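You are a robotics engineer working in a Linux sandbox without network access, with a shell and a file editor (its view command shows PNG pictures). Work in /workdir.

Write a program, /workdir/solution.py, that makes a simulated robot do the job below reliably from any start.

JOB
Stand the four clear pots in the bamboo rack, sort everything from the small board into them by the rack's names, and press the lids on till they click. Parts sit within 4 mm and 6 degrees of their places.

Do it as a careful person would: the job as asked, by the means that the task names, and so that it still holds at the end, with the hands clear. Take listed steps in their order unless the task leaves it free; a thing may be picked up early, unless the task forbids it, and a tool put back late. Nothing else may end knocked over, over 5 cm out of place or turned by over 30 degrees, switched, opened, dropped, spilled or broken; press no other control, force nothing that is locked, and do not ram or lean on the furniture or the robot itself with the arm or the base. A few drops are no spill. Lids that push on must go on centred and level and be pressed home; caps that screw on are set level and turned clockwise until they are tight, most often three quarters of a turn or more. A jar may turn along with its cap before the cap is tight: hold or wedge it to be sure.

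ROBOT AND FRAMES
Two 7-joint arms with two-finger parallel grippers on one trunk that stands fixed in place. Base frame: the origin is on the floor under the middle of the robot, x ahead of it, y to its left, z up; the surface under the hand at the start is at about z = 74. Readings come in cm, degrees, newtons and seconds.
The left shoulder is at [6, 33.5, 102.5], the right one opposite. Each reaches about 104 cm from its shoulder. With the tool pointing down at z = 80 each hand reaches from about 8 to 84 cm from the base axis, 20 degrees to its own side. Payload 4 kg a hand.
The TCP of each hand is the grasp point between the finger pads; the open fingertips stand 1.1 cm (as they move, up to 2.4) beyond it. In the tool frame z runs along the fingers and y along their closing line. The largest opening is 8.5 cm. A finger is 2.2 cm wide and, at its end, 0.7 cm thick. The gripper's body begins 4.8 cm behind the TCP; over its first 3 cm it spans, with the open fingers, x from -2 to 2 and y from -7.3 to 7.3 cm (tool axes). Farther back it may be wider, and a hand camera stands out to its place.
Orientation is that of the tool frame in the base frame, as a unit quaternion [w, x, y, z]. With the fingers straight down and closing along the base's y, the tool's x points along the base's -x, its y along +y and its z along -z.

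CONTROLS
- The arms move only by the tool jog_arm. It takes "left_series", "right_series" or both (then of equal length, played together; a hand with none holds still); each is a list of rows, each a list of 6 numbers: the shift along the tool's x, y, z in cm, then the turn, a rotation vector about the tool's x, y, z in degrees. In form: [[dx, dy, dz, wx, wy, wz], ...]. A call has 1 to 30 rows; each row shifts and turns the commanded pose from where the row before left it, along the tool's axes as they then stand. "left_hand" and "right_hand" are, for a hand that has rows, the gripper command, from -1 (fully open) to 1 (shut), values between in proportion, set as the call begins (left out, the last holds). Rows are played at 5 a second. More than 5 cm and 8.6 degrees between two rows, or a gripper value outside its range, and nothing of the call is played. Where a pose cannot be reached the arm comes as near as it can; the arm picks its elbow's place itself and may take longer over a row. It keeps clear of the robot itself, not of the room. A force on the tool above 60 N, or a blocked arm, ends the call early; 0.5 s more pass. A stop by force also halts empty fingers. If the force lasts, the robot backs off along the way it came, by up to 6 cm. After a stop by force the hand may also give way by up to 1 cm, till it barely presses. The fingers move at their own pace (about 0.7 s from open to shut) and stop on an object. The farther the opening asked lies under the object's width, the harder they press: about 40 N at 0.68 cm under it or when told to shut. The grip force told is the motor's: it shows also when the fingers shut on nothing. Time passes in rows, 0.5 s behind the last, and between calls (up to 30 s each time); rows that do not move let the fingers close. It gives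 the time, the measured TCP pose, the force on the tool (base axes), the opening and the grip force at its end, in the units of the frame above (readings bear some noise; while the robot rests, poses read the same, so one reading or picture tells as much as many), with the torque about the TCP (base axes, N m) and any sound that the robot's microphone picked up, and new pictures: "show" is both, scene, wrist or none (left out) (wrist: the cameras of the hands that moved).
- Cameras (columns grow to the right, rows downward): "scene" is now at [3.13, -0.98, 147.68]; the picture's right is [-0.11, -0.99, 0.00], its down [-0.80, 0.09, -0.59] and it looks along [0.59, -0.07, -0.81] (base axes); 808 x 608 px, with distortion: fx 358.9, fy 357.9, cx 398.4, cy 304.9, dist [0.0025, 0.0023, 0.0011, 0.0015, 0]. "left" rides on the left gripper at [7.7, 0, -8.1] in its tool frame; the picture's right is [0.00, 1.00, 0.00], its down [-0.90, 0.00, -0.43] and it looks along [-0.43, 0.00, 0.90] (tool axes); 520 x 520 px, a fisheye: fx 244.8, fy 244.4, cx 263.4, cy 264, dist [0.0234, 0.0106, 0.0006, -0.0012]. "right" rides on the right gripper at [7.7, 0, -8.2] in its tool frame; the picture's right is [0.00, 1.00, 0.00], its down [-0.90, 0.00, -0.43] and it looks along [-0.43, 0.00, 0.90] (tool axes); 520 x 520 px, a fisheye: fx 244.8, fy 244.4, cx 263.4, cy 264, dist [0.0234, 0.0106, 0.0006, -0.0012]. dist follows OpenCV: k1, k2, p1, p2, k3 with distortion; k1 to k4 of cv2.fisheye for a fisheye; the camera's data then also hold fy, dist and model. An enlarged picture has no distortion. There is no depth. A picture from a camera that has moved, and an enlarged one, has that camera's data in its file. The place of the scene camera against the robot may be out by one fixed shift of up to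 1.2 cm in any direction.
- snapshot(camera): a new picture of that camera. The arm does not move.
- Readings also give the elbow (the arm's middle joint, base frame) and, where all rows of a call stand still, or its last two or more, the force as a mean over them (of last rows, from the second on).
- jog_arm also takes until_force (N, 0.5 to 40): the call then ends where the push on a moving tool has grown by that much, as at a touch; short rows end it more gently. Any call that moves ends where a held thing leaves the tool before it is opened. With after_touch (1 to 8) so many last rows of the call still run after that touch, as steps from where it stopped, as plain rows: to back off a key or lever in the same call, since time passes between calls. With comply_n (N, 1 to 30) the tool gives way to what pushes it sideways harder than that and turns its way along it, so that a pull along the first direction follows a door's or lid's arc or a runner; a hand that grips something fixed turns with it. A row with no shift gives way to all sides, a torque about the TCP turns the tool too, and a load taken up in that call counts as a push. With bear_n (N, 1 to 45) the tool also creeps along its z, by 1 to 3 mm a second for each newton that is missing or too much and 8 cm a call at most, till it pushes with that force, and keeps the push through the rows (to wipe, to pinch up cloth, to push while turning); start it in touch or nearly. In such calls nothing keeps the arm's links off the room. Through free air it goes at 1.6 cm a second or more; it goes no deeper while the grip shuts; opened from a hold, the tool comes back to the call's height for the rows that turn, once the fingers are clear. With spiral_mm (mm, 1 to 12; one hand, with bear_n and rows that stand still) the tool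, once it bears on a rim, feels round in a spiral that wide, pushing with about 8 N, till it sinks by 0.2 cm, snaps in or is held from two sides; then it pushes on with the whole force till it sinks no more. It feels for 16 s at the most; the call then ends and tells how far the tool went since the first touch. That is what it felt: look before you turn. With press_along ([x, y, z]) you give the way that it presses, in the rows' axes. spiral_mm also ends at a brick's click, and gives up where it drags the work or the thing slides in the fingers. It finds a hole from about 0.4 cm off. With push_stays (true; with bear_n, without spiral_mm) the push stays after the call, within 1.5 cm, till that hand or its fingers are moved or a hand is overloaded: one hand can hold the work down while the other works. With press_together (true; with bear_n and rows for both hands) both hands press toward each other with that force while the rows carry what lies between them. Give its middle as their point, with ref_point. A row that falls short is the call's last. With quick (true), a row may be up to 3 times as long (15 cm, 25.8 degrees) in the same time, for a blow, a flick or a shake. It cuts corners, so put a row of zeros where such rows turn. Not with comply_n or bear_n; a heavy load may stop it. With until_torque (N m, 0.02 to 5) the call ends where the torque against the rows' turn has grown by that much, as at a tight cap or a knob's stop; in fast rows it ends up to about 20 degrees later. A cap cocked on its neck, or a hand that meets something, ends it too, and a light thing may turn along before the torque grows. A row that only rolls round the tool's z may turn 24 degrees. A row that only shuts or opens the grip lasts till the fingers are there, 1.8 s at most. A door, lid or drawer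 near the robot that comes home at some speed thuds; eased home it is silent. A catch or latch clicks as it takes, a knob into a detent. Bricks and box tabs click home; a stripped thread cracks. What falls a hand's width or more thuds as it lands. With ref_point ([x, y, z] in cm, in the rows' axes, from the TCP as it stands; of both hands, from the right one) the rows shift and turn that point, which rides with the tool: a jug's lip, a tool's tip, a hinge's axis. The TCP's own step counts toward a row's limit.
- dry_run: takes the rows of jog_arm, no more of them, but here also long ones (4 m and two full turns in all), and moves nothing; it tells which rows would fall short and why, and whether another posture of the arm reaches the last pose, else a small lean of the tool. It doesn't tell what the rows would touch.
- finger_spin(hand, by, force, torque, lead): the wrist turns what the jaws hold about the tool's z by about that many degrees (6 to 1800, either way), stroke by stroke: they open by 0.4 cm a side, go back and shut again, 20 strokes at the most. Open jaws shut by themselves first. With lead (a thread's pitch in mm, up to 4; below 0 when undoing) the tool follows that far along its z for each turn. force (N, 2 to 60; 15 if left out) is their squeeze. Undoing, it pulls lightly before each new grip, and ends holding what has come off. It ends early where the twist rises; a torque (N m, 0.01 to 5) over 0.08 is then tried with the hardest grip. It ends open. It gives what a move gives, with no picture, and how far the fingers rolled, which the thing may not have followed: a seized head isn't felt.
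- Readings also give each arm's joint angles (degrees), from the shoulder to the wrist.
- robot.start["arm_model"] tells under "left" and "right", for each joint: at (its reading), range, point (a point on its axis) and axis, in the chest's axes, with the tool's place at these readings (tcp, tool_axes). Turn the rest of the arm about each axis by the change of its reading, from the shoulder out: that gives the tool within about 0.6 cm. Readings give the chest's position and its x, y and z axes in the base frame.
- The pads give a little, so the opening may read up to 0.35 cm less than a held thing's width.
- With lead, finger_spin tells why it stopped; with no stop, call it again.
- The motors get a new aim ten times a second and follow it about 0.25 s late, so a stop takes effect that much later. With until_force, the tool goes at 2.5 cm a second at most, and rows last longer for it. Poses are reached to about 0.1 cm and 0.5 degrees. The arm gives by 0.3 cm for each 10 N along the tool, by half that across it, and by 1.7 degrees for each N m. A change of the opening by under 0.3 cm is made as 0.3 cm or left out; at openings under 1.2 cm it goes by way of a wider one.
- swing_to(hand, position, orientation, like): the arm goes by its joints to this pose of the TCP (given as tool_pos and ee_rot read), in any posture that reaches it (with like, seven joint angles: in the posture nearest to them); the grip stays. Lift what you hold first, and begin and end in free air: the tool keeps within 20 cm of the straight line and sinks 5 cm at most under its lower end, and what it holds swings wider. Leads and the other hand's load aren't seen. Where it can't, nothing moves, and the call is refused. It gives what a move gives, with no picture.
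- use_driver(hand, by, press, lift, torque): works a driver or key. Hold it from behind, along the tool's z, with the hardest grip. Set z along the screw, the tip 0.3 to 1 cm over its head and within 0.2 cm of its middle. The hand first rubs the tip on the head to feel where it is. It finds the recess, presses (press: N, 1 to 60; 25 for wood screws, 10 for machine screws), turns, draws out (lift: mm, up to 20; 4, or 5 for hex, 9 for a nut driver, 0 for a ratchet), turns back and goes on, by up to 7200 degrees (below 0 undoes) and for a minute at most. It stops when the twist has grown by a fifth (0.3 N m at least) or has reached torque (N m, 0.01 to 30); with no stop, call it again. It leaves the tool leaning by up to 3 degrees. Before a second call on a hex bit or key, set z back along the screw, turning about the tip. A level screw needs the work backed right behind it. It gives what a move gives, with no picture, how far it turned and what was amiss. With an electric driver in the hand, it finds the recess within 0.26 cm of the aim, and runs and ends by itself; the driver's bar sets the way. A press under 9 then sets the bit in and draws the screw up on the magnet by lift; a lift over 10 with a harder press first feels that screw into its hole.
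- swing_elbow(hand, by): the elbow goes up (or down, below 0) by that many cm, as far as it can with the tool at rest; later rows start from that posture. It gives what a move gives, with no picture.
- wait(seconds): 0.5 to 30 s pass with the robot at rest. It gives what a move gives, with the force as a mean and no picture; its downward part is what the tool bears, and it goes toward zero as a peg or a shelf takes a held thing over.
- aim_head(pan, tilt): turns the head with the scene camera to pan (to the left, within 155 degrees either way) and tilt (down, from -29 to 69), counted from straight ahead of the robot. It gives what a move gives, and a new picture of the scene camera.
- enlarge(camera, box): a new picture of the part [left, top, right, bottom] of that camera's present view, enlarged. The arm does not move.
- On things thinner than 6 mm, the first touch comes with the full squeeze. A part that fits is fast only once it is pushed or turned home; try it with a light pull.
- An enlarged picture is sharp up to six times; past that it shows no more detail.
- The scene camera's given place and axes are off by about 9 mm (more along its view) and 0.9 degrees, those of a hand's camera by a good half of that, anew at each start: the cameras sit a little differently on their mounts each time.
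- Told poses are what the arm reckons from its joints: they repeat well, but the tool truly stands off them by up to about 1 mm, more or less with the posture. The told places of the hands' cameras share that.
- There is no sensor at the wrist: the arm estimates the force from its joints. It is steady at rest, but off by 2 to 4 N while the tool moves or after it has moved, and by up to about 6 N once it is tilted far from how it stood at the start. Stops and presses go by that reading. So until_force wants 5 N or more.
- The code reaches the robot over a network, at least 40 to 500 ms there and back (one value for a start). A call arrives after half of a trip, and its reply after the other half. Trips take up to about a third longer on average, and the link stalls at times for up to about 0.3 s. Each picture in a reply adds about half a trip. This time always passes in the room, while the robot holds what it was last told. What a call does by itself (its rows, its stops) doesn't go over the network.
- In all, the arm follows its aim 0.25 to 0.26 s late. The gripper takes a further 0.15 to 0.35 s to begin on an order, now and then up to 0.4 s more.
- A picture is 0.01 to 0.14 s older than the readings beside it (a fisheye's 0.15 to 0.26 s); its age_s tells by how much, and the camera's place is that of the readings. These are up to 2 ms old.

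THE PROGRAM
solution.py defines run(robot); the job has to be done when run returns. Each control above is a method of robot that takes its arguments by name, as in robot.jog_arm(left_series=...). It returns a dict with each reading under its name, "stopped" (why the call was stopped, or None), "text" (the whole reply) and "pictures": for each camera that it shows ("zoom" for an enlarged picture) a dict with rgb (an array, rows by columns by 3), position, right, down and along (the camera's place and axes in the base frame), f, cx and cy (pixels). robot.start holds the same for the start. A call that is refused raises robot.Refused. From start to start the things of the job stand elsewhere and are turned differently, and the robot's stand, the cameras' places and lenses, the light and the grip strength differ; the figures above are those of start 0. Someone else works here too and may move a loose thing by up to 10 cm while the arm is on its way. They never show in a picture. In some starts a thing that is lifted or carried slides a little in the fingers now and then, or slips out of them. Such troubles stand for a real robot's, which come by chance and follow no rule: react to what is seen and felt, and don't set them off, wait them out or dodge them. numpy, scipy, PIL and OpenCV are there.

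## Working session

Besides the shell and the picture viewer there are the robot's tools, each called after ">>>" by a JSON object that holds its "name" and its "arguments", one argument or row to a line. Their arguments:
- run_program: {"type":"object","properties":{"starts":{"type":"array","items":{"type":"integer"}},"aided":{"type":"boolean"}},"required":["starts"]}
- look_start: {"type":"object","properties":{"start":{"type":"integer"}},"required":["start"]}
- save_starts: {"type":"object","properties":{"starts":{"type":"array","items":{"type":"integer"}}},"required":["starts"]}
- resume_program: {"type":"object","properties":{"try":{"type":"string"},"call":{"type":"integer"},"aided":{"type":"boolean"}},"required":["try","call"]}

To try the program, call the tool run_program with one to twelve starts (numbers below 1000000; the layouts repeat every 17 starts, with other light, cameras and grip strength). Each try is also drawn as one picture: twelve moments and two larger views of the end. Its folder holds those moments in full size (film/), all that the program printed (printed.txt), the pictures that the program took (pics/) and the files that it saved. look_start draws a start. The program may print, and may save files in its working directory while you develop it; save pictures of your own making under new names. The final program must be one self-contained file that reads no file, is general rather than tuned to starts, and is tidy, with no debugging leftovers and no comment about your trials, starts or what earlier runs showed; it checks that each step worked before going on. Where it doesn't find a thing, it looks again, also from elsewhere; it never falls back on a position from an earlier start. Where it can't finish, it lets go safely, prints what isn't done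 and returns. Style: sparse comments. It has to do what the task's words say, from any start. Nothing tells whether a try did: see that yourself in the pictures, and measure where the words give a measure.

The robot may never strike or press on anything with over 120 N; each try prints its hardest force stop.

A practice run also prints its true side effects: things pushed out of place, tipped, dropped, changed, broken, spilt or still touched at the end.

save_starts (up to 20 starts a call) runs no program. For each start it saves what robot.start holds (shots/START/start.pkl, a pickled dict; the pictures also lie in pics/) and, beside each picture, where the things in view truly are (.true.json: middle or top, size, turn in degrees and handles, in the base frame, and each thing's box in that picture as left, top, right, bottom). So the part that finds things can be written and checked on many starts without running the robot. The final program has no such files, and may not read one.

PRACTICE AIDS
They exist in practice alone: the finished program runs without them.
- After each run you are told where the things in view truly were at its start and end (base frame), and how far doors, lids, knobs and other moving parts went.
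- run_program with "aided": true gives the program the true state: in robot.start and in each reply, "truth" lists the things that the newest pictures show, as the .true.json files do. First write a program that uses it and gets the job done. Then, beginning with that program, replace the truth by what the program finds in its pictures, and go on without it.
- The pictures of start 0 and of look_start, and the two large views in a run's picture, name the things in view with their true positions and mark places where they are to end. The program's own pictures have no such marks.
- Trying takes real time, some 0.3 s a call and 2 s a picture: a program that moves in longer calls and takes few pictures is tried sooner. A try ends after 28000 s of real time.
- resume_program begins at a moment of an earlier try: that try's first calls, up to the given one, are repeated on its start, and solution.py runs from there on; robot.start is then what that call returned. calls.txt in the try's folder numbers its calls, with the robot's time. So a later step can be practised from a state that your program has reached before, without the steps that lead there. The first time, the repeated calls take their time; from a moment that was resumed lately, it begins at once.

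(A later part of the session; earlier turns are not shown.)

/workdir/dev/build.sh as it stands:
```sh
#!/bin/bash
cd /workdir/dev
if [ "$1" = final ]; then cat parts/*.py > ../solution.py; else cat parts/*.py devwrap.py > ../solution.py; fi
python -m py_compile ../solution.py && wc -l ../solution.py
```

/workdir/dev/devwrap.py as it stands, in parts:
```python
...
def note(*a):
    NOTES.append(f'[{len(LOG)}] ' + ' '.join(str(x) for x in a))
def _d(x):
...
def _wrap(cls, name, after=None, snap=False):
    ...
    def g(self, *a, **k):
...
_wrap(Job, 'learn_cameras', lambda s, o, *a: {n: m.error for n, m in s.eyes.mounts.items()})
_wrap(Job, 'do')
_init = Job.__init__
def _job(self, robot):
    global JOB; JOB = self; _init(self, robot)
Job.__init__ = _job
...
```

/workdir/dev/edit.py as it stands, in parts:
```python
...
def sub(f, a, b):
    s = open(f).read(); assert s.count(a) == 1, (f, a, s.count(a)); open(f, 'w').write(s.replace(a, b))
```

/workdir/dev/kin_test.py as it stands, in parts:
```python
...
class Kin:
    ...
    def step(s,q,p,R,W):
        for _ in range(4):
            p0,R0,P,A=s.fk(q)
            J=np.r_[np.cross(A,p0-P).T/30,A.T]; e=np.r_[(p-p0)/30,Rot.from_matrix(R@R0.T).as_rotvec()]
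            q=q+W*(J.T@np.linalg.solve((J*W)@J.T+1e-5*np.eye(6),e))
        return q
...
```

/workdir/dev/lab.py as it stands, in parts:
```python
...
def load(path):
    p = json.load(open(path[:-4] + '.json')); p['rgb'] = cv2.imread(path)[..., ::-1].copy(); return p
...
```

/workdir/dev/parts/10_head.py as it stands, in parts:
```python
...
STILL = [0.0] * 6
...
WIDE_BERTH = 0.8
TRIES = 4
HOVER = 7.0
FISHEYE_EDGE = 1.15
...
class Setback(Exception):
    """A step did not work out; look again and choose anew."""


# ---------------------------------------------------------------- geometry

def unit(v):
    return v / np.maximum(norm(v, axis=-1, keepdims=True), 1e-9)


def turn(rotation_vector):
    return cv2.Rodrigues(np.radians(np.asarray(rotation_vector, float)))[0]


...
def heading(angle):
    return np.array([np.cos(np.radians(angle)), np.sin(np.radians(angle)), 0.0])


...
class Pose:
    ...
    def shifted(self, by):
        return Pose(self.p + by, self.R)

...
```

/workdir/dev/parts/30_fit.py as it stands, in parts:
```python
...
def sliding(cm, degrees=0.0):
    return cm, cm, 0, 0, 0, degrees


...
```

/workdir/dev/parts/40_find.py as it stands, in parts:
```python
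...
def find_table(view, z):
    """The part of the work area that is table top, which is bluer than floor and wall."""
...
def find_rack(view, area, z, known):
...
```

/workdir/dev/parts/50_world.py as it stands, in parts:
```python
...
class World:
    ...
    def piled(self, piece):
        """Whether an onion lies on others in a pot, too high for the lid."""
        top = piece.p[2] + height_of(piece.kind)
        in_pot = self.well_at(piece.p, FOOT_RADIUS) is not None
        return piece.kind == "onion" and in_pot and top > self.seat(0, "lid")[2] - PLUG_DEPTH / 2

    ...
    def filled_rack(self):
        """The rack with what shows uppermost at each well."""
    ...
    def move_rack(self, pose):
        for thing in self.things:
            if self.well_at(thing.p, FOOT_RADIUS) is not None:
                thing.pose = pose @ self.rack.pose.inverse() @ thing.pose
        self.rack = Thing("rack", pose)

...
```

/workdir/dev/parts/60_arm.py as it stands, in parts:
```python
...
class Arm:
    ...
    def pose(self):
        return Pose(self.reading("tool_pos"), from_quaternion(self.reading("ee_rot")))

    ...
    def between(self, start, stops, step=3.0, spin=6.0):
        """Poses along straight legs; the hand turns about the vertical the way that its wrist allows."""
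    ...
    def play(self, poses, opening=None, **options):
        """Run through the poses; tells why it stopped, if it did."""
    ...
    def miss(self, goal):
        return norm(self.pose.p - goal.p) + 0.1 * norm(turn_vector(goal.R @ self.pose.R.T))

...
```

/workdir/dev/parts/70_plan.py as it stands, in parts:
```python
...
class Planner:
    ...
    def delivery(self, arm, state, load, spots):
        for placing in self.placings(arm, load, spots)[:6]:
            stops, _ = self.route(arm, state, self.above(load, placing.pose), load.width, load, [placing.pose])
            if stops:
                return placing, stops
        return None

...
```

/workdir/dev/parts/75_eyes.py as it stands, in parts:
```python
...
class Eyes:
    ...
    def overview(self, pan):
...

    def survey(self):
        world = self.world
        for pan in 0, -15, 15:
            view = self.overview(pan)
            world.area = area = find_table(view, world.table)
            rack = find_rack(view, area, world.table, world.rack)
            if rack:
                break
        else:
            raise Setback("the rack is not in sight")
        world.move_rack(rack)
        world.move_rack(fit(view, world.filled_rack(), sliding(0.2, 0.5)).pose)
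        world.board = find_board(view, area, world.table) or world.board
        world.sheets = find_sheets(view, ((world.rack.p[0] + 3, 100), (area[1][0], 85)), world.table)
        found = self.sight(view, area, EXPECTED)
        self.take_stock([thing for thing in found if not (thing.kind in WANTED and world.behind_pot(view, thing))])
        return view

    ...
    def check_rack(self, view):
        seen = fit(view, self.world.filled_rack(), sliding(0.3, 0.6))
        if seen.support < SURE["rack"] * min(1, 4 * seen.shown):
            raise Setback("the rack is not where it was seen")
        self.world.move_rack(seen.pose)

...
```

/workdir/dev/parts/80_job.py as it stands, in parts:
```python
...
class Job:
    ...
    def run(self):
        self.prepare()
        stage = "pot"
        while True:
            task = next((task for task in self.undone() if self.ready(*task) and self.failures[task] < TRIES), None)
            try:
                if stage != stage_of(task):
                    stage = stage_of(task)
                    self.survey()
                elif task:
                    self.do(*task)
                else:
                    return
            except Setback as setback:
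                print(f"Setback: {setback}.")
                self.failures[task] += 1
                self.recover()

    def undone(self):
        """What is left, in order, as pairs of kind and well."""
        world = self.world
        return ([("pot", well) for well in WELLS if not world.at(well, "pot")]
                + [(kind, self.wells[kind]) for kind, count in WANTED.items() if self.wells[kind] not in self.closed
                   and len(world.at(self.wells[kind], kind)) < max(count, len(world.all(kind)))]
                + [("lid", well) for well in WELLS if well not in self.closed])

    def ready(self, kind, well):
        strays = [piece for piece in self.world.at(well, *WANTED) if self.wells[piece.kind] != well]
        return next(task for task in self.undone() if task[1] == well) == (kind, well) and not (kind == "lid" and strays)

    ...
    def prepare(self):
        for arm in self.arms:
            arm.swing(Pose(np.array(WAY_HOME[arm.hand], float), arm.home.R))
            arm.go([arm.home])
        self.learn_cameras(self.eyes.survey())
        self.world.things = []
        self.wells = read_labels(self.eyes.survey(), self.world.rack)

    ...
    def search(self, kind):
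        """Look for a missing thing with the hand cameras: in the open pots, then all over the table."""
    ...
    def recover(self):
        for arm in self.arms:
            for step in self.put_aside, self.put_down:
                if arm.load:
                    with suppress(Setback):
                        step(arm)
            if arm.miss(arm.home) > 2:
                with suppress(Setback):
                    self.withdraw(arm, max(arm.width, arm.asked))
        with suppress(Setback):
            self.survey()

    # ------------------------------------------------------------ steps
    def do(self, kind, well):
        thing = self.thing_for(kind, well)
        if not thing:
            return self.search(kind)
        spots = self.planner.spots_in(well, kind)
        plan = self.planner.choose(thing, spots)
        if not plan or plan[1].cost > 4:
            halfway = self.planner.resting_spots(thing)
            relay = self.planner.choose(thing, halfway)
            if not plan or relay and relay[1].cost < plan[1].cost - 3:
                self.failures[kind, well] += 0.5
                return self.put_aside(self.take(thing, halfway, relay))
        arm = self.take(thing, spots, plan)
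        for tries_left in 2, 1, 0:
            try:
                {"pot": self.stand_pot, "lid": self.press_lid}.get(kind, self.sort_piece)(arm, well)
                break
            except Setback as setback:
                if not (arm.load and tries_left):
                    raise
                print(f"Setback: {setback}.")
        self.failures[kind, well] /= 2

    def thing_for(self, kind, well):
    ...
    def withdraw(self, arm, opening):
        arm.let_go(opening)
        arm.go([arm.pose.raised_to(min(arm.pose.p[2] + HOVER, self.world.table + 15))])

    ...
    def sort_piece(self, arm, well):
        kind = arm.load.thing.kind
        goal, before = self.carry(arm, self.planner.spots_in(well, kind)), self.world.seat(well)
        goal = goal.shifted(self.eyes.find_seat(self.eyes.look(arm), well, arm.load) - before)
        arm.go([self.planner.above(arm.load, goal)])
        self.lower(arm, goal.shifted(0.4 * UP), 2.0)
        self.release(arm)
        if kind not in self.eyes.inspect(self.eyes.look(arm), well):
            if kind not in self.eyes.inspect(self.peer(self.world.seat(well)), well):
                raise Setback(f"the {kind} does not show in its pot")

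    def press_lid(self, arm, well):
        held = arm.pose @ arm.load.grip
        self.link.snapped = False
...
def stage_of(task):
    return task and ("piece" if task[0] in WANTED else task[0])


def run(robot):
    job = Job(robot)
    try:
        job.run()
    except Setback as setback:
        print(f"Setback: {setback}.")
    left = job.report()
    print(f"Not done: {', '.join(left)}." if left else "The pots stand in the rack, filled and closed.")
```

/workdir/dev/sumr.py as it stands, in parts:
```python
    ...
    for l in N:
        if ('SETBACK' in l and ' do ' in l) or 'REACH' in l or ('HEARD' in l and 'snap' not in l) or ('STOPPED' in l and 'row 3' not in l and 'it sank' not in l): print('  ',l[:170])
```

```bash
cd /workdir/dev; python - <<'EOF'
from edit import *
sub('75_eyes.py', '''    def survey(self):
        world = self.world
        for pan in 0, -15, 15:
            view = self.overview(pan)
            world.area = area = find_table(view, world.table)
            rack = find_rack(view, area, world.table, world.rack)
            if rack:
                break
        else:
            raise Setback("the rack is not in sight")
        world.move_rack(rack)
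        world.move_rack(fit(view, world.filled_rack(), sliding(0.2, 0.5)).pose)
        world.board''', '''    def seek_rack(self):
        world = self.world
        for pan in 0, -15, 15:
            view = self.overview(pan)
            rack = find_rack(view, find_table(view, world.table), world.table, world.rack)
            if rack:
                world.move_rack(rack)
                world.move_rack(fit(view, world.filled_rack(), sliding(0.2, 0.5)).pose)
                return view
        raise Setback("the rack is not in sight")

    def survey(self):
        world, view = self.world, self.seek_rack()
        world.area = area = find_table(view, world.table)
        world.board''')
sub('75_eyes.py', '''min(1, 4 * seen.shown):
            raise Setback("the rack is not where it was seen")''', '''min(1, 4 * seen.shown):
            self.seek_rack()
            raise Setback("the rack is not where it was seen")''')
sub('10_head.py', '''    """A step did not work out; look again and choose anew."""
''', '''    """A step did not work out; look again and choose anew."""


def attempt(step, *arguments):
    """Tells whether the step worked."""
    try:
        step(*arguments)
    except Setback as setback:
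        print(f"Setback: {setback}.")
        return False
    return True
''')
sub('10_head.py', 'TRIES = 4\n', 'TRIES, MOST_STEPS = 4, 80\n')
sub('80_job.py', '''        self.prepare()
        stage = "pot"
        while True:
            task = next((task for task in self.undone() if self.ready(*task) and self.failures[task] < TRIES), None)
            try:
                if stage != stage_of(task):
                    stage = stage_of(task)
                    self.survey()
                elif task:
                    self.do(*task)
                else:
                    return
            except Setback as setback:
                print(f"Setback: {setback}.")
                self.failures[task] += 1
                self.recover()
''', '''        if not any(attempt(self.prepare) for _ in range(TRIES)):
            return
        stage = "pot"
        for _ in range(MOST_STEPS):
            task = next((task for task in self.undone() if self.ready(*task) and self.failures[task] < TRIES), None)
            if stage != stage_of(task):
                stage = stage_of(task)
                attempt(self.survey)
            elif not task:
                return
            elif not attempt(self.do, *task):
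                self.failures[task] += 1
                self.recover()
        attempt(self.park)
''')
sub('80_job.py', '''                if arm.load:
                    with suppress(Setback):
                        step(arm)
            if arm.miss(arm.home) > 2:
                with suppress(Setback):
                    self.withdraw(arm, max(arm.width, arm.asked))
        with suppress(Setback):
            self.survey()
''', '''                if arm.load:
                    attempt(step, arm)
            if arm.miss(arm.home) > 2:
                attempt(self.withdraw, arm, max(arm.width, arm.asked))
        attempt(self.survey)
''')
sub('80_job.py', '''        for tries_left in 2, 1, 0:
            try:
                {"pot": self.stand_pot, "lid": self.press_lid}.get(kind, self.sort_piece)(arm, well)
                break
            except Setback as setback:
                if not (arm.load and tries_left):
                    raise
                print(f"Setback: {setback}.")
        self.failures[kind, well] /= 2
''', '''        place = {"pot": self.stand_pot, "lid": self.press_lid}.get(kind, self.sort_piece)
        if not any(arm.load and attempt(place, arm, well) for _ in range(3)):
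            raise Setback(f"the {kind} has to be tried afresh")
        self.failures[kind, well] /= 2
''')
sub('80_job.py', '''                raise Setback(f"the {kind} does not show in its pot")
''', '''                raise Setback(f"the {kind} does not show in its pot")
        if any(self.world.piled(piece) for piece in self.world.all(kind)):
            raise Setback(f"the {kind} lies too high for the lid")
''')
sub('80_job.py', '''    try:
        job.run()
    except Setback as setback:
        print(f"Setback: {setback}.")
    left''', '''    job.run()
    left''')
EOF
python - <<'EOF'
s=open('/workdir/dev/devwrap.py').read()
s=s.replace("_init = Job.__init__", '''FAULTS = {}
def _faults(robot):
    """Planned faults: the n-th long carry of a kind is dropped part way; the rack's noted place is shifted."""
    rnd = np.random.default_rng(int(abs(robot.start['left_tool_pos'][0] * 1e4 + robot.start['right_tool_pos'][2] * 100)) + FAULT_SEED)
    for kind, n in FAULT_KINDS.items(): FAULTS[kind] = [int(rnd.integers(n)), rnd.uniform(0.05, 1.0), rnd]
_carry, _go = Job.carry, Arm.go
def _carry2(self, arm, spots):
    kind = arm.load.thing.kind; f = FAULTS.get(kind); g = FAULTS.get('rack')
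    if g:
        g[0] -= 1
        if g[0] == -1:
            d = heading(g[2].uniform(0, 360)) * g[2].uniform(3, 9); note('FAULT rack shifted', d)
            self.world.move_rack(self.world.rack.pose.shifted(d)); spots = spots + np.r_[d, 0]
    if f:
        f[0] -= 1
        if f[0] == -1:
            placing, stops = self.planner.delivery(arm, arm.state, arm.load, spots)
            poses = arm.between(arm.pose, stops); n = max(1, int(f[1] * len(poses)))
            arm.play(poses[:n]); note('FAULT drop', kind, _d(arm.pose), f'{n}/{len(poses)}')
            arm.link('jog_arm', **{f'{arm.hand}_series': [STILL] * 3, f'{arm.hand}_hand': 1 - 2 * (arm.width + 0.6) / 8.5})
            arm.jog([STILL] * 4, arm.asked)
    return _carry(self, arm, spots)
Job.carry = _carry2
FAULT_SEED, FAULT_KINDS = 0, {}
_init = Job.__init__''').replace("global JOB; JOB = self;","global JOB; JOB = self; _faults(robot);")
s=s.replace("_wrap(Job, 'do')","_wrap(Job, 'do'); _wrap(Job, 'stand_pot'); _wrap(Job, 'sort_piece'); _wrap(Job, 'press_lid'); _wrap(Job, 'put_aside'); _wrap(Job, 'put_down'); _wrap(Job, 'search')")
open('/workdir/dev/devwrap.py','w').write(s)
s=open('/workdir/dev/sumr.py').read()
s=s.replace("('SETBACK' in l and ' do ' in l)","('SETBACK' in l and re.search(r'\\] (do|stand_pot|sort_piece|press_lid|put_aside|put_down) ',l) and 'afresh' not in l) or 'FAULT' in l").replace("and 'row 3' not in l ","")
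open('/workdir/dev/sumr.py','w').write(s)
EOF
./build.sh; sed -i 's/^FAULT_SEED, FAULT_KINDS = 0, {}/FAULT_SEED, FAULT_KINDS = 0, {"pot": 4, "onion": 3, "jalapeno": 2, "lid": 4}/' ../solution.py; grep -n "^FAULT_SEED" ../solution.py
```

```text
1846 ../solution.py
1831:FAULT_SEED, FAULT_KINDS = 0, {"pot": 4, "onion": 3, "jalapeno": 2, "lid": 4}
```

>>> {"name": "run_program", "arguments": {
  "starts": [34,35,37,38,40,44],
  "aided": true
}}

```text
start 34: the program ran to its end; ended at 871 s after 371 calls; force stops 0; side effects: none; picture: runs/028_start34/film.png
truly, at the start (base frame, cm): bamboo prep rack middle [60.9, -12.9, 75.0], turned -80.0 degrees; prep pot middle [42.0, 6.4, 76.7], turned -80.0 degrees; prep pot middle [44.5, -7.8, 76.7], turned -178.0 degrees; prep pot middle [43.0, -19.6, 76.7], turned 93.0 degrees; prep pot middle [40.0, -31.6, 76.7], turned 3.0 degrees; small peeled onion middle [64.5, 30.3, 75.6], turned 104.0 degrees; small peeled onion middle [43.8, 37.2, 75.6], turned 28.0 degrees; small peeled onion middle [60.0, 9.9, 75.5], turned 70.0 degrees; small jalapeno middle [57.0, 35.8, 75.1], turned -157.0 degrees; small jalapeno middle [54.0, 22.7, 76.4], turned 123.0 degrees; thyme bunch middle [38.4, 29.8, 74.9], turned -142.0 degrees; scallion bunch middle [39.8, 19.2, 76.4], turned -26.0 degrees; prep pot lid middle [45.3, -45.3, 75.6], turned -107.0 degrees; prep pot lid middle [61.9, -44.3, 75.6], turned 74.0 degrees; prep pot lid middle [76.1, -45.3, 75.6], turned 167.0 degrees; prep pot lid middle [85.2, 21.9, 75.6], turned -103.0 degrees
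truly, at the end (base frame, cm): bamboo prep rack middle [71.5, -13.9, 75.0], turned -93.0 degrees; prep pot middle [73.6, 1.5, 77.3], turned -121.0 degrees; prep pot middle [73.1, -8.7, 77.3], turned 154.0 degrees; prep pot middle [72.5, -18.9, 77.3], turned 83.0 degrees; prep pot middle [71.9, -29.2, 77.3], turned 63.0 degrees; small peeled onion middle [74.0, 3.7, 76.7], turned 59.0 degrees; small peeled onion middle [71.8, 0.2, 76.5], turned -13.0 degrees; small peeled onion middle [75.6, 0.6, 76.5], turned 144.0 degrees; small jalapeno middle [71.9, -9.1, 75.8], turned 152.0 degrees; thyme bunch middle [72.3, -18.7, 75.9], turned 30.0 degrees; scallion bunch middle [71.7, -28.7, 76.0], turned -150.0 degrees; prep pot lid middle [71.9, -29.2, 81.1], turned -87.0 degrees; prep pot lid middle [73.1, -8.7, 81.1], turned 115.0 degrees; prep pot lid middle [72.5, -18.9, 81.1], turned -178.0 degrees; prep pot lid middle [85.2, 21.9, 75.6], turned -103.0 degrees; white pizza box lid flap middle [54.8, 42.4, 74.1], turned to 0.0 degrees (shut 90.0, open 0.0)
truly, parts that move: white pizza box lid flap turns from 90 (shut) to 0 (open) degrees: 0 at the start, 0 to 0 on the way, 0 at the end
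Setback: the rack is not where it was seen.
Setback: there is no way to carry the pot.
Setback: there is no way to carry the pot.
Setback: the pot has to be tried afresh.
Setback: the onion is not where it was seen.
Setback: the onion slipped out of the fingers.
Setback: the onion has to be tried afresh.
Setback: the onion is not where it was seen.
Setback: the onion is not where it was seen.
Setback: the onion lies too high for the lid.
Setback: the onion has to be tried afresh.
Setback: the jalapeno slipped out of the fingers.
Setback: the jalapeno has to be tried afresh.
Setback: the scallion does not stay put.
Not done: sorting the onion, the lid for onion.
calls 371 t=869.9 real 1046s cpu 268s

start 35: the program ran to its end; ended at 789 s after 334 calls; force stops 0; side effects: none; picture: runs/028_start35/film.png
truly, at the start (base frame, cm): bamboo prep rack middle [65.5, -5.8, 75.0], turned -90.0 degrees; prep pot middle [50.8, 9.6, 76.7], turned -91.0 degrees; prep pot middle [50.8, -2.2, 76.7], turned -94.0 degrees; prep pot middle [48.7, -14.0, 76.7], turned -89.0 degrees; prep pot middle [47.0, -26.3, 76.7], turned -96.0 degrees; small peeled onion middle [63.7, 43.2, 75.6], turned 97.0 degrees; small peeled onion middle [68.1, 28.3, 75.6], turned 58.0 degrees; small peeled onion middle [75.3, 20.8, 75.6], turned -78.0 degrees; small jalapeno middle [54.6, 42.8, 75.0], turned -39.0 degrees; small jalapeno middle [55.4, 23.4, 76.4], turned 37.0 degrees; thyme bunch middle [68.0, 36.3, 74.9], turned 23.0 degrees; scallion bunch middle [48.7, 23.5, 76.4], turned -128.0 degrees; prep pot lid middle [48.2, -39.7, 75.6], turned -117.0 degrees; prep pot lid middle [63.1, -40.3, 75.6], turned -97.0 degrees; prep pot lid middle [85.9, -38.1,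 75.6], turned 98.0 degrees; prep pot lid middle [88.5, 30.1, 75.6], turned 171.0 degrees
truly, at the end (base frame, cm): bamboo prep rack middle [65.7, -5.7, 75.0], turned -90.0 degrees; prep pot middle [67.1, 9.6, 77.3], turned -64.0 degrees; prep pot middle [66.9, -0.4, 77.3], turned -115.0 degrees; prep pot middle [66.7, -10.7, 77.3], turned -150.0 degrees; prep pot middle [66.8, -20.9, 77.3], turned -105.0 degrees; small peeled onion middle [65.6, 11.4, 76.6], turned 174.0 degrees; small peeled onion middle [66.7, 8.2, 76.6], turned -38.0 degrees; small jalapeno middle [65.4, -1.1, 76.1], turned -97.0 degrees; small jalapeno middle [68.3, -1.0, 76.1], turned 114.0 degrees; thyme bunch middle [66.1, -10.3, 75.9], turned 83.0 degrees; scallion bunch middle [66.9, -21.3, 76.0], turned -132.0 degrees; prep pot lid middle [66.7, -10.7, 81.1], turned -38.0 degrees; prep pot lid middle [66.8, -20.9, 81.1], turned -128.0 degrees; prep pot lid middle [66.9, -0.4, 81.1], turned 179.0 degrees; prep pot lid middle [67.1, 9.6, 81.1], turned 101.0 degrees; white pizza box lid flap middle [59.8, 47.4, 74.1], turned to 0.0 degrees (shut 90.0, open 0.0)
truly, parts that move: white pizza box lid flap turns from 90 (shut) to 0 (open) degrees: 0 at the start, 0 to 0 on the way, 0 at the end; white pizza box right lid wing turns from 90 (shut) to 0 (open) degrees: 0 at the start, 0 to 0 on the way, 0 at the end
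Setback: the pot slipped out of the fingers.
Setback: the pot has to be tried afresh.
Setback: the onion slipped out of the fingers.
Setback: the onion has to be tried afresh.
Setback: the jalapeno slipped out of the fingers.
Setback: the jalapeno has to be tried afresh.
Setback: the lid slipped out of the fingers.
Setback: the lid has to be tried afresh.
The pots stand in the rack, filled and closed.
calls 334 t=788.0 real 977s cpu 218s

start 37: the program ran to its end; ended at 857 s after 324 calls; force stops 0; side effects: none; picture: runs/028_start37/film.png
truly, at the start (base frame, cm): bamboo prep rack middle [66.7, -5.9, 75.0], turned -92.0 degrees; prep pot middle [47.8, 12.9, 76.7], turned -100.0 degrees; prep pot middle [50.1, -0.7, 76.7], turned -164.0 degrees; prep pot middle [49.4, -14.3, 76.7], turned -87.0 degrees; prep pot middle [49.1, -26.0, 76.7], turned -88.0 degrees; small peeled onion middle [52.4, 43.1, 75.6], turned 109.0 degrees; small peeled onion middle [75.8, 36.8, 75.6], turned -18.0 degrees; small peeled onion middle [67.8, 27.1, 75.6], turned 135.0 degrees; small jalapeno middle [44.4, 39.0, 76.4], turned -95.0 degrees; small jalapeno middle [55.5, 26.9, 76.4], turned 43.0 degrees; thyme bunch middle [68.2, 36.2, 74.9], turned -79.0 degrees; scallion bunch middle [46.2, 28.1, 76.4], turned 54.0 degrees; prep pot lid middle [47.0, -39.7, 75.6], turned 126.0 degrees; prep pot lid middle [65.1, -39.3, 75.6], turned -88.0 degrees; prep pot lid middle [84.6, -33.6, 75.6], turned -95.0 degrees; prep pot lid middle [81.9, 25.6, 75.6], turned 130.0 degrees
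truly, at the end (base frame, cm): bamboo prep rack middle [66.9, -5.8, 75.0], turned -92.0 degrees; prep pot middle [68.6, 9.4, 77.3], turned -82.0 degrees; prep pot middle [68.4, -0.7, 77.3], turned 177.0 degrees; prep pot middle [68.1, -10.9, 77.3], turned -116.0 degrees; prep pot middle [67.7, -21.1, 77.3], turned -97.0 degrees; small peeled onion middle [66.7, 10.4, 76.5], turned 126.0 degrees; small peeled onion middle [68.0, 7.4, 76.6], turned 30.0 degrees; small jalapeno middle [67.8, -1.2, 75.8], turned -81.0 degrees; small jalapeno middle [69.2, -0.1, 75.8], turned 101.0 degrees; thyme bunch middle [68.5, -11.1, 75.9], turned -93.0 degrees; scallion bunch middle [68.0, -20.7, 76.0], turned 43.0 degrees; prep pot lid middle [67.7, -21.1, 81.1], turned 54.0 degrees; prep pot lid middle [68.1, -10.9, 81.1], turned -8.0 degrees; prep pot lid middle [68.4, -0.7, 81.1], turned -44.0 degrees; prep pot lid middle [68.6, 9.4, 81.1], turned 70.0 degrees; white pizza box lid flap middle [59.8, 47.4, 74.1], turned to 0.0 degrees (shut 90.0, open 0.0)
truly, parts that move: white pizza box lid flap turns from 90 (shut) to 0 (open) degrees: 0 at the start, 0 to 0 on the way, 0 at the end
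Setback: the onion slipped out of the fingers.
Setback: the onion has to be tried afresh.
Setback: the onion is not where it was seen.
Setback: the jalapeno slipped out of the fingers.
Setback: the jalapeno has to be tried afresh.
Setback: the lid slipped out of the fingers.
Setback: the lid has to be tried afresh.
The pots stand in the rack, filled and closed.
calls 324 t=855.2 real 990s cpu 208s

start 38: the program ran to its end; ended at 806 s after 314 calls; force stops 0; side effects: none; picture: runs/028_start38/film.png
truly, at the start (base frame, cm): bamboo prep rack middle [55.3, -15.8, 75.0], turned -102.0 degrees; prep pot middle [38.2, 1.2, 76.7], turned -91.0 degrees; prep pot middle [37.3, -10.1, 76.7], turned -84.0 degrees; prep pot middle [37.8, -22.1, 76.7], turned -87.0 degrees; prep pot middle [37.3, -38.5, 76.7], turned -85.0 degrees; small peeled onion middle [54.1, 30.4, 75.6], turned 85.0 degrees; small peeled onion middle [70.0, 23.1, 75.6], turned -110.0 degrees; small peeled onion middle [61.9, 24.2, 75.6], turned 171.0 degrees; small jalapeno middle [53.0, 18.0, 76.4], turned -33.0 degrees; small jalapeno middle [44.0, 10.5, 76.4], turned 87.0 degrees; thyme bunch middle [36.0, 26.2, 76.3], turned 114.0 degrees; scallion bunch middle [33.1, 11.6, 75.2], turned -112.0 degrees; prep pot lid middle [38.8, -52.5, 75.6], turned 75.0 degrees; prep pot lid middle [51.5, -45.8, 75.6], turned -87.0 degrees; prep pot lid middle [64.7, -48.6, 75.6], turned -170.0 degrees; prep pot lid middle [74.0, 13.4, 75.6], turned 174.0 degrees
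truly, at the end (base frame, cm): bamboo prep rack middle [55.4, -16.4, 75.0], turned -103.0 degrees; prep pot middle [59.7, -1.6, 77.3], turned -105.0 degrees; prep pot middle [57.7, -11.4, 77.3], turned -125.0 degrees; prep pot middle [55.5, -21.5, 77.3], turned -98.0 degrees; prep pot middle [53.1, -31.4, 77.3], turned -85.0 degrees; small peeled onion middle [57.5, -0.8, 76.5], turned 42.0 degrees; small peeled onion middle [60.5, -3.6, 76.7], turned -41.0 degrees; small jalapeno middle [58.7, -10.4, 75.7], turned -44.0 degrees; small jalapeno middle [56.5, -11.4, 76.0], turned 56.0 degrees; thyme bunch middle [55.7, -21.5, 76.0], turned 51.0 degrees; scallion bunch middle [53.9, -31.1, 76.0], turned -149.0 degrees; prep pot lid middle [53.1, -31.4, 81.1], turned 75.0 degrees; prep pot lid middle [55.5, -21.5, 81.1], turned -97.0 degrees; prep pot lid middle [57.7, -11.4, 81.1], turned 160.0 degrees; prep pot lid middle [59.7, -1.6, 81.1], turned -163.0 degrees; white pizza box lid middle [49.8, 48.5, 74.1], turned to 0.0 degrees (shut 90.0, open 0.0)
truly, parts that move: white pizza box lid turns from 90 (shut) to 0 (open) degrees: 0 at the start, 0 to 0 on the way, 0 at the end; white pizza box lid flap turns from 90 (shut) to 0 (open) degrees: 0 at the start, 0 to 0 on the way, 0 at the end; white pizza box left lid wing turns from 90 (shut) to 0 (open) degrees: 0 at the start, 0 to 0 on the way, 0 at the end
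Setback: the pot slipped out of the fingers.
Setback: the pot has to be tried afresh.
Setback: the onion slipped out of the fingers.
Setback: the onion has to be tried afresh.
Setback: the jalapeno slipped out of the fingers.
Setback: the jalapeno has to be tried afresh.
Setback: the lid slipped out of the fingers.
Setback: the lid has to be tried afresh.
The pots stand in the rack, filled and closed.
calls 314 t=805.3 real 1009s cpu 266s

start 40: the program ran to its end; ended at 920 s after 399 calls; force stops 0; side effects: none; picture: runs/028_start40/film.png
truly, at the start (base frame, cm): bamboo prep rack middle [65.5, -12.8, 75.0], turned -95.0 degrees; prep pot middle [48.6, 5.1, 76.7], turned -82.0 degrees; prep pot middle [49.5, -7.3, 76.7], turned -93.0 degrees; prep pot middle [49.1, -18.8, 76.7], turned -91.0 degrees; prep pot middle [48.1, -30.6, 76.7], turned -91.0 degrees; small peeled onion middle [82.7, 21.3, 75.6], turned 123.0 degrees; small peeled onion middle [62.4, 13.8, 77.0], turned -53.0 degrees; small peeled onion middle [48.3, 26.5, 77.0], turned -2.0 degrees; small jalapeno middle [76.4, 31.5, 75.0], turned -94.0 degrees; small jalapeno middle [49.9, 37.0, 75.0], turned -123.0 degrees; thyme bunch middle [66.2, 36.8, 74.9], turned -24.0 degrees; scallion bunch middle [46.5, 19.5, 76.4], turned 103.0 degrees; prep pot lid middle [47.8, -42.7, 75.6], turned -83.0 degrees; prep pot lid middle [63.6, -45.4, 75.6], turned -67.0 degrees; prep pot lid middle [84.5, -41.9, 75.6], turned 123.0 degrees; prep pot lid middle [73.7, 21.6, 75.6], turned -84.0 degrees
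truly, at the end (base frame, cm): bamboo prep rack middle [65.6, -12.8, 75.0], turned -95.0 degrees; prep pot middle [68.2, 2.2, 77.3], turned -61.0 degrees; prep pot middle [67.3, -7.9, 77.3], turned -132.0 degrees; prep pot middle [66.4, -17.9, 77.3], turned -91.0 degrees; prep pot middle [65.4, -28.0, 77.3], turned -144.0 degrees; small peeled onion middle [67.9, 4.5, 76.5], turned 56.0 degrees; small peeled onion middle [69.5, 0.7, 76.7], turned 72.0 degrees; small peeled onion middle [59.6, 17.9, 76.9], turned -40.0 degrees; small jalapeno middle [67.7, -6.6, 76.0], turned -81.0 degrees; small jalapeno middle [65.7, -9.5, 76.1], turned -72.0 degrees; thyme bunch middle [66.2, -17.8, 75.9], turned 90.0 degrees; scallion bunch middle [65.3, -27.4, 76.0], turned 31.0 degrees; prep pot lid middle [66.4, -17.9, 81.1], turned -56.0 degrees; prep pot lid middle [65.4, -28.0, 81.1], turned -66.0 degrees; prep pot lid middle [67.3, -7.9, 81.1], turned -154.0 degrees; prep pot lid middle [73.7, 21.6, 75.6], turned -84.0 degrees
Setback: the pot slipped out of the fingers.
Setback: the pot has to be tried afresh.
Setback: the onion slipped out of the fingers.
Setback: the onion has to be tried afresh.
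Setback: the onion slipped out of the fingers.
Setback: the onion has to be tried afresh.
Setback: the onion is not where it was seen.
Setback: the onion is not where it was seen.
Setback: the onion is not where it was seen.
Setback: the jalapeno slipped out of the fingers.
Setback: the jalapeno has to be tried afresh.
Setback: the thyme slipped out of the fingers.
Setback: the fingers did not get hold of the thyme.
Setback: there is no way to take the thyme.
Setback: the lid slipped out of the fingers.
Setback: the lid has to be tried afresh.
Not done: sorting the onion, the lid for onion.
calls 399 t=919.5 real 1108s cpu 287s

start 44: the program ran to its end; ended at 751 s after 317 calls; force stops 0; side effects: none; picture: runs/028_start44/film.png
truly, at the start (base frame, cm): bamboo prep rack middle [66.6, -7.8, 75.0], turned -98.0 degrees; prep pot middle [49.4, 10.5, 76.7], turned -95.0 degrees; prep pot middle [47.4, -1.6, 76.7], turned -82.0 degrees; prep pot middle [49.7, -14.1, 76.7], turned -84.0 degrees; prep pot middle [47.6, -27.7, 76.7], turned -91.0 degrees; small peeled onion middle [67.8, 43.8, 75.7], turned -146.0 degrees; small peeled onion middle [62.0, 16.1, 75.6], turned -5.0 degrees; small peeled onion middle [52.9, 40.9, 75.6], turned 134.0 degrees; small jalapeno middle [70.5, 40.1, 75.0], turned 32.0 degrees; small jalapeno middle [55.2, 33.0, 76.4], turned 171.0 degrees; thyme bunch middle [42.6, 38.4, 75.0], turned -178.0 degrees; scallion bunch middle [53.4, 24.2, 76.4], turned -36.0 degrees; prep pot lid middle [46.0, -40.7, 75.6], turned 53.0 degrees; prep pot lid middle [62.0, -37.5, 75.6], turned -15.0 degrees; prep pot lid middle [84.8, -39.6, 75.6], turned -32.0 degrees; prep pot lid middle [75.1, 25.6, 75.6], turned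 -120.0 degrees
truly, at the end (base frame, cm): bamboo prep rack middle [66.8, -7.8, 75.0], turned -99.0 degrees; prep pot middle [70.3, 7.2, 77.3], turned -86.0 degrees; prep pot middle [68.8, -2.9, 77.3], turned -101.0 degrees; prep pot middle [67.3, -12.9, 77.3], turned -113.0 degrees; prep pot middle [65.7, -23.2, 77.3], turned -101.0 degrees; small peeled onion middle [71.5, 5.3, 76.6], turned 41.0 degrees; small peeled onion middle [67.9, 6.8, 76.5], turned 48.0 degrees; small jalapeno middle [67.0, -3.6, 75.7], turned 94.0 degrees; small jalapeno middle [70.2, -3.7, 76.0], turned -162.0 degrees; thyme bunch middle [67.4, -13.5, 76.0], turned 97.0 degrees; scallion bunch middle [64.8, -23.4, 76.0], turned -141.0 degrees; prep pot lid middle [65.7, -23.2, 81.1], turned 12.0 degrees; prep pot lid middle [67.3, -12.9, 81.1], turned 9.0 degrees; prep pot lid middle [68.8, -2.9, 81.1], turned 39.0 degrees; prep pot lid middle [70.3, 7.2, 81.1], turned -141.0 degrees; white pizza box lid flap middle [59.8, 47.4, 74.1], turned to 0.0 degrees (shut 90.0, open 0.0)
truly, parts that move: white pizza box lid flap turns from 90 (shut) to 0 (open) degrees: 0 at the start, 0 to 0 on the way, 0 at the end; white pizza box right lid wing turns from 90 (shut) to 0 (open) degrees: 0 at the start, 0 to 0 on the way, 0 at the end
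Setback: the onion slipped out of the fingers.
Setback: the onion has to be tried afresh.
Setback: the jalapeno slipped out of the fingers.
Setback: the jalapeno has to be tried afresh.
Setback: the lid slipped out of the fingers.
Setback: the lid has to be tried afresh.
The pots stand in the rack, filled and closed.
calls 317 t=750.3 real 895s cpu 201s
```

```bash
cd /workdir/dev; python sumr.py '028*'; cut -c1-200 ../runs/028_start34/notes.txt | sed -n 3,40p
```

```text
== 028s34 371 calls
  onions ['r2.5/75/z76.7', 'r1.9/-144/z76.5', 'r2.4/-18/z76.5']
  presses 20! 20! 20 32! | lid 0.50 0.38 0.38 | pot 0.52 0.76 0.45 0.59 | pieces -0.01 -0.04 -0.01 0.12 0.02 0.03
   [50] FAULT drop pot [40.46 -8.94 80.76]y-75 1/11
   [59] stand_pot (right, 1) SETBACK the rack is not where it was seen
   [59] stand_pot (right, 1) SETBACK there is no way to carry the pot
   [59] stand_pot (right, 1) SETBACK there is no way to carry the pot
   [123] do (onion, 0) SETBACK the onion is not where it was seen
   [162] STOPPED stopped in row 16 (left hand): the held thing left the tool; the commanded pose is now the measured one
   [164] sort_piece (left, 0) SETBACK the onion slipped out of the fingers
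   [174] do (onion, 0) SETBACK the onion is not where it was seen
   [186] do (onion, 0) SETBACK the onion is not where it was seen
   [206] sort_piece (left, 0) SETBACK the onion lies too high for the lid
   [219] FAULT drop jalapeno [73.09 -7.91 86.86]y-15r0p-15 21/23
   [223] sort_piece (right, 1) SETBACK the jalapeno slipped out of the fingers
   [292] do (scallion, 3) SETBACK the scallion does not stay put
== 028s35 334 calls
  onions ['r1.6/141/z76.6', 'r2.3/13/z76.6', 'r2.4/-93/z76.6']
  presses 20 32! 20! 20! 20! | lid 0.18 0.19 0.28 0.34 | pot 0.25 0.44 0.58 0.38 | pieces 0.14 0.01 0.97 0.10 0.02 0.08 0.02
   [65] FAULT drop pot [ 44.98 -16.09  82.56]y-60 3/12
   [69] stand_pot (right, 2) SETBACK the pot slipped out of the fingers
   [130] FAULT drop onion [68.37 17.01 87.43]y83 19/31
   [131] HEARD thud
   [134] sort_piece (left, 0) SETBACK the onion slipped out of the fingers
   [173] FAULT drop jalapeno [58.78 -0.39 84.4 ]y86r-4p0 14/20
   [177] sort_piece (left, 1) SETBACK the jalapeno slipped out of the fingers
   [303] FAULT drop lid [ 63.21 -40.18  85.25]y-53 4/13
   [307] press_lid (right, 3) SETBACK the lid slipped out of the fingers
== 028s37 324 calls
  onions ['r2.3/130/z76.5', 'r1.2/-70/z76.6', 'r2.5/42/z76.6']
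  presses 20! 20 32! 20 32! 20 32! | lid 0.29 0.32 0.38 0.36 | pot 0.47 0.54 0.40 0.46 | pieces -0.05 -0.05 0.19 -0.04 0.00 0.02 0.01
   [65] FAULT drop pot [ 63.43 -11.09  82.24]y-90 11/12
   [127] FAULT drop onion [65.45 14.79 84.34]y153 23/28
   [131] sort_piece (left, 0) SETBACK the onion slipped out of the fingers
   [140] do (onion, 0) SETBACK the onion is not where it was seen
   [180] FAULT drop jalapeno [51.61 26.26 84.32]y121r-5p0 9/23
   [184] sort_piece (left, 1) SETBACK the jalapeno slipped out of the fingers
   [291] FAULT drop lid [ 53.14 -34.19  84.23]y-64 6/15
   [295] press_lid (right, 3) SETBACK the lid slipped out of the fingers
== 028s38 314 calls
  onions ['r2.3/149/z76.5', 'r2.3/-70/z76.7', 'r2.4/45/z76.6']
  presses 20 32 45 45s! 20! 20 32! 20! | lid 0.77 0.45 0.42 0.40 | pot 0.55 0.61 0.61 | pieces -0.05 2.38 0.07 -0.02 -0.09 -0.03
   [36] FAULT drop pot [55.36 -2.13 84.31]y-75 10/13
   [40] stand_pot (right, 0) SETBACK the pot slipped out of the fingers
   [110] FAULT drop onion [60.08 -2.31 87.21]y105 17/19
   [114] sort_piece (left, 0) SETBACK the onion slipped out of the fingers
   [156] FAULT drop jalapeno [53.19  8.89 84.23]y38r-4p0 9/26
   [160] sort_piece (left, 1) SETBACK the jalapeno slipped out of the fingers
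   [232] FAULT drop lid [57.65 16.82 85.2 ]y142r0p10 10/32
   [236] press_lid (left, 0) SETBACK the lid slipped out of the fingers
== 028s40 399 calls
  onions ['r2.2/91/z76.5', 'r2.2/-45/z76.7', 'r17.9/118/z76.9']
  presses 20 32! 20 32! 20 32! | lid 0.34 0.39 0.38 | pot 0.36 0.51 0.59 0.58 | pieces -0.03 0.08 0.02 -0.16 0.03 0.09
   [79] FAULT drop pot [ 44.92 -24.33  86.59]y-90 3/14
   [83] stand_pot (right, 3) SETBACK the pot slipped out of the fingers
   [129] FAULT drop onion [82.41 21.45 79.83]y150r-0p30 1/23
   [133] sort_piece (left, 0) SETBACK the onion slipped out of the fingers
   [161] STOPPED stopped in row 10 (left hand): the held thing left the tool; the commanded pose is now the measured one
   [163] sort_piece (left, 0) SETBACK the onion slipped out of the fingers
   [172] do (onion, 0) SETBACK the onion is not where it was seen
   [181] do (onion, 0) SETBACK the onion is not where it was seen
   [201] do (onion, 0) SETBACK the onion is not where it was seen
   [227] FAULT drop jalapeno [55.49 -1.65 84.8 ]y105 17/30
   [231] sort_piece (left, 1) SETBACK the jalapeno slipped out of the fingers
   [260] STOPPED stopped in row 5 (left hand): the held thing left the tool; the commanded pose is now the measured one
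   [262] put_aside (left) SETBACK the thyme slipped out of the fingers
   [262] do (thyme, 2) SETBACK the thyme slipped out of the fingers
   [276] do (thyme, 2) SETBACK the fingers did not get hold of the thyme
   [286] do (thyme, 2) SETBACK there is no way to take the thyme
   [349] FAULT drop lid [ 64.35 -20.29  86.56]y-96 14/17
   [353] press_lid (right, 2) SETBACK the lid slipped out of the fingers
== 028s44 317 calls
  onions ['r2.2/73/z76.7', 'r2.1/-47/z76.6', 'r1.8/-168/z76.5']
  presses 20 32! 20 32! 20! 20! | lid 0.34 0.22 0.29 0.35 | pot 0.32 0.44 0.56 0.46 | pieces 0.06 -0.02 -0.08 -0.04 0.05 -0.03 -0.06
   [66] FAULT drop pot [ 59.95 -13.64  82.31]y-85 8/11
   [127] FAULT drop onion [58.08 29.11 87.43]y120r-0p5 11/26
   [131] sort_piece (left, 0) SETBACK the onion slipped out of the fingers
   [157] FAULT drop jalapeno [55.5  27.33 87.05]y43r-2p-0 6/24
   [161] sort_piece (left, 1) SETBACK the jalapeno slipped out of the fingers
   [269] FAULT drop lid [ 61.91 -37.47  82.69]y-112 2/15
   [273] press_lid (right, 2) SETBACK the lid slipped out of the fingers
[30] survey () -> view table 74.04 rack@[ 60.88 -12.98  76.04]yaw-80 err[-0.02 -0.08] z75.0 t0; pot@[ 40.01 -31.68  79.34]tilt0 err[ 0.01 -0.08] z76.7 t0; pot@[44.5  -7.86 79.34]tilt0 err[ 0.   -0.06]
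[30] choose (pot@[42.05  6.33 79.34]tilt0, [[59.41  2.29 79.94  0.  ]]) -> (right, <c0.0 [39.01  3.29 79.04]y-45 o2.3>) 
[32] locate (pot@[42.05  6.33 79.34]tilt0) ->  pot@[42.13  6.36 79.34]tilt0 err[ 0.13 -0.04] z76.7 t0
[32] choose (pot@[42.13  6.36 79.34]tilt0, [[59.41  2.29 79.94  0.  ]], (right)) -> (right, <c0.0 [39.09  3.32 79.04]y-45 o2.3>) 
[34] feel ([39.09  3.32 79.04]y-45) -> -0.07 at [39.1   3.28 78.97]y-45 w2.27 gf0 F[0.8 0.6 1.8] 
[38] carry (right, [[59.41  2.29 79.94  0.  ]]) -> [55.37  1.24 79.88]y-75 at [55.45  1.26 82.63]y-75 w0.48 gf35 F[ 2.8 -0.1 -2.3]  j[ 45.  52.  21.  70. -18.  61.  82.]
[39] check_grip (load(pot [-0.05  4.17 -0.02])) ->  pot@[59.58  2.37 82.66]tilt3 err[ 0.18 -0.03] z80.0 t3
[39] find_seat (0, load(pot [-0.    4.27  0.02])) -> [59.47  2.27 79.94] rack err[ 0.12 -0.09] z75.0 t0 pot err[ 0.07 -0.13] z80.0 t3
[41] feel ([55.54  1.31 79.51]y-75) -> 0.52 at [55.56  1.31 80.03]y-75r1p0 w0.48 gf35 F[ 0.5  0.2 -0.5] stop
[44] locate (pot@[59.61  2.36 80.09]tilt2) ->  pot@[59.55  2.33 79.94]tilt0 err[ 0.05 -0.07] z77.3 t0
[44] stand_pot (right, 0) ->  
[44] do (pot, 0) ->  
[44] choose (pot@[44.5  -7.86 79.34]tilt0, [[61.1  -7.84 79.94  0.  ]]) -> (right, <c0.0 [40.35 -8.98 79.04]y-75 o2.3>) 
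[46] locate (pot@[44.5  -7.86 79.34]tilt0) ->  pot@[44.53 -7.85 79.34]tilt0 err[ 0.03 -0.05] z76.7 t0
[46] choose (pot@[44.53 -7.85 79.34]tilt0, [[61.1  -7.84 79.94  0.  ]], (right)) -> (right, <c0.0 [40.38 -8.96 79.04]y-75 o2.3>) 
[48] feel ([40.38 -8.96 79.04]y-75) -> -0.01 at [40.45 -8.95 79.03]y-75 w2.40 gf0 F[ 0.8 -1.1 -0.7] 
[50] FAULT drop pot [40.46 -8.94 80.76]y-75 1/11
[54] carry (right, [[61.1  -7.84 79.94  0.  ]]) -> [57.01 -8.13 79.92]y-85 at [56.99 -8.08 82.77]y-85 w0.48 gf35 F[-1.4 -1.4 -0.9]  j[ 39.  48.  24.  79. -21.  57.  84.]
[55] check_grip (load(pot [-0.05  4.1   0.03])) ->  pot@[61.23 -7.69 81.14]tilt3 err[ 0.13 -0.09] z78.5 t4
[59] find_seat (1, load(pot [0.04 4.23 1.69])) SETBACK the rack is not where it was seen
[59] stand_pot (right, 1) SETBACK the rack is not where it was seen
[59] carry (right, [[72.77 -8.95 79.94  0.  ]]) SETBACK there is no way to carry the pot
[59] stand_pot (right, 1) SETBACK there is no way to carry the pot
[59] carry (right, [[72.77 -8.95 79.94  0.  ]]) SETBACK there is no way to carry the pot
[59] stand_pot (right, 1) SETBACK there is no way to carry the pot
[59] do (pot, 1) SETBACK the pot has to be tried afresh
[61] carry (right, ..) -> [40.44 -9.13 80.91]y-75r4p0 at [40.42 -9.13 84.22]y-76r3p0 w0.48 gf35 F[ 0.6 -1.9  0.4]  j[ 51.  30.  22. 112. -16.  38.  85.]
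[62] feel ([40.44 -9.13 80.61]y-75r4p0) -> 0.17 at [40.46 -9.02 80.78]y-75r4p-0 w0.48 gf36 F[-0.1 -1.4  4.3] 
[64] put_aside (right) ->  
[71] survey () -> view table 74.04 rack@[ 71.4  -13.99  76.04]yaw-93 err[ 0.   -0.09] z75.0 t0; pot@[73.47  1.3  79.94]tilt0 err[0.07 0.  ] z77.3 t0; pot@[ 40.01 -31.68  79.34]tilt0 err[ 0.01 -0.08] z
[71] choose (pot@[44.65 -7.92 79.34]tilt0, [[72.76 -8.96 79.94  0.  ]]) -> (right, <c0.0 [ 41.61 -10.97  79.04]y-45 o2.3>) 
[73] locate (pot@[44.65 -7.92 79.34]tilt0) ->  pot@[44.71 -7.9  79.34]tilt0 err[ 0.11 -0.  ] z76.7 t0
[73] choose (pot@[44.71 -7.9  79.34]tilt0, [[72.76 -8.96 79.94  0.  ]], (right)) -> (right, <c0.0 [ 41.67 -10.94  79.04]y-45 o2.3>) 
[75] feel ([ 41.67 -10.94  79.04]y-45) -> -0.04 at [ 41.6  -10.96  79.  ]y-45 w2.40 gf0 F[ 2.  -1.3  0.8] 
[79] carry (right, [[72.76 -8.96 79.94  0.  ]]) -> [ 68.72 -10.01  79.93]y-75 at [ 68.61 -10.07  82.64]y-75 w0.48 gf35 F[ 0.  -2.4 -0.8]  j[ 28.  61.  24.  48. -22.  74.  95.]
[80] check_grip (load(pot [-0.03  4.18  0.02])) ->  pot@[72.74 -9.08 82.82]tilt3 err[0.14 0.02] z80.1 t3
[80] find_seat (1, load(pot [-0.12  4.25 -0.16])) -> [72.83 -8.95 79.94] rack err[ 0.11 -0.1 ] z75.0 t0 pot err[0.23 0.15] z80.1 t3
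[82] check_grip (load(pot [-0.12  4.25 -0.16])) ->  pot@[73.15 -8.88 82.97]tilt3 err[0.15 0.02] z80.2 t3
```

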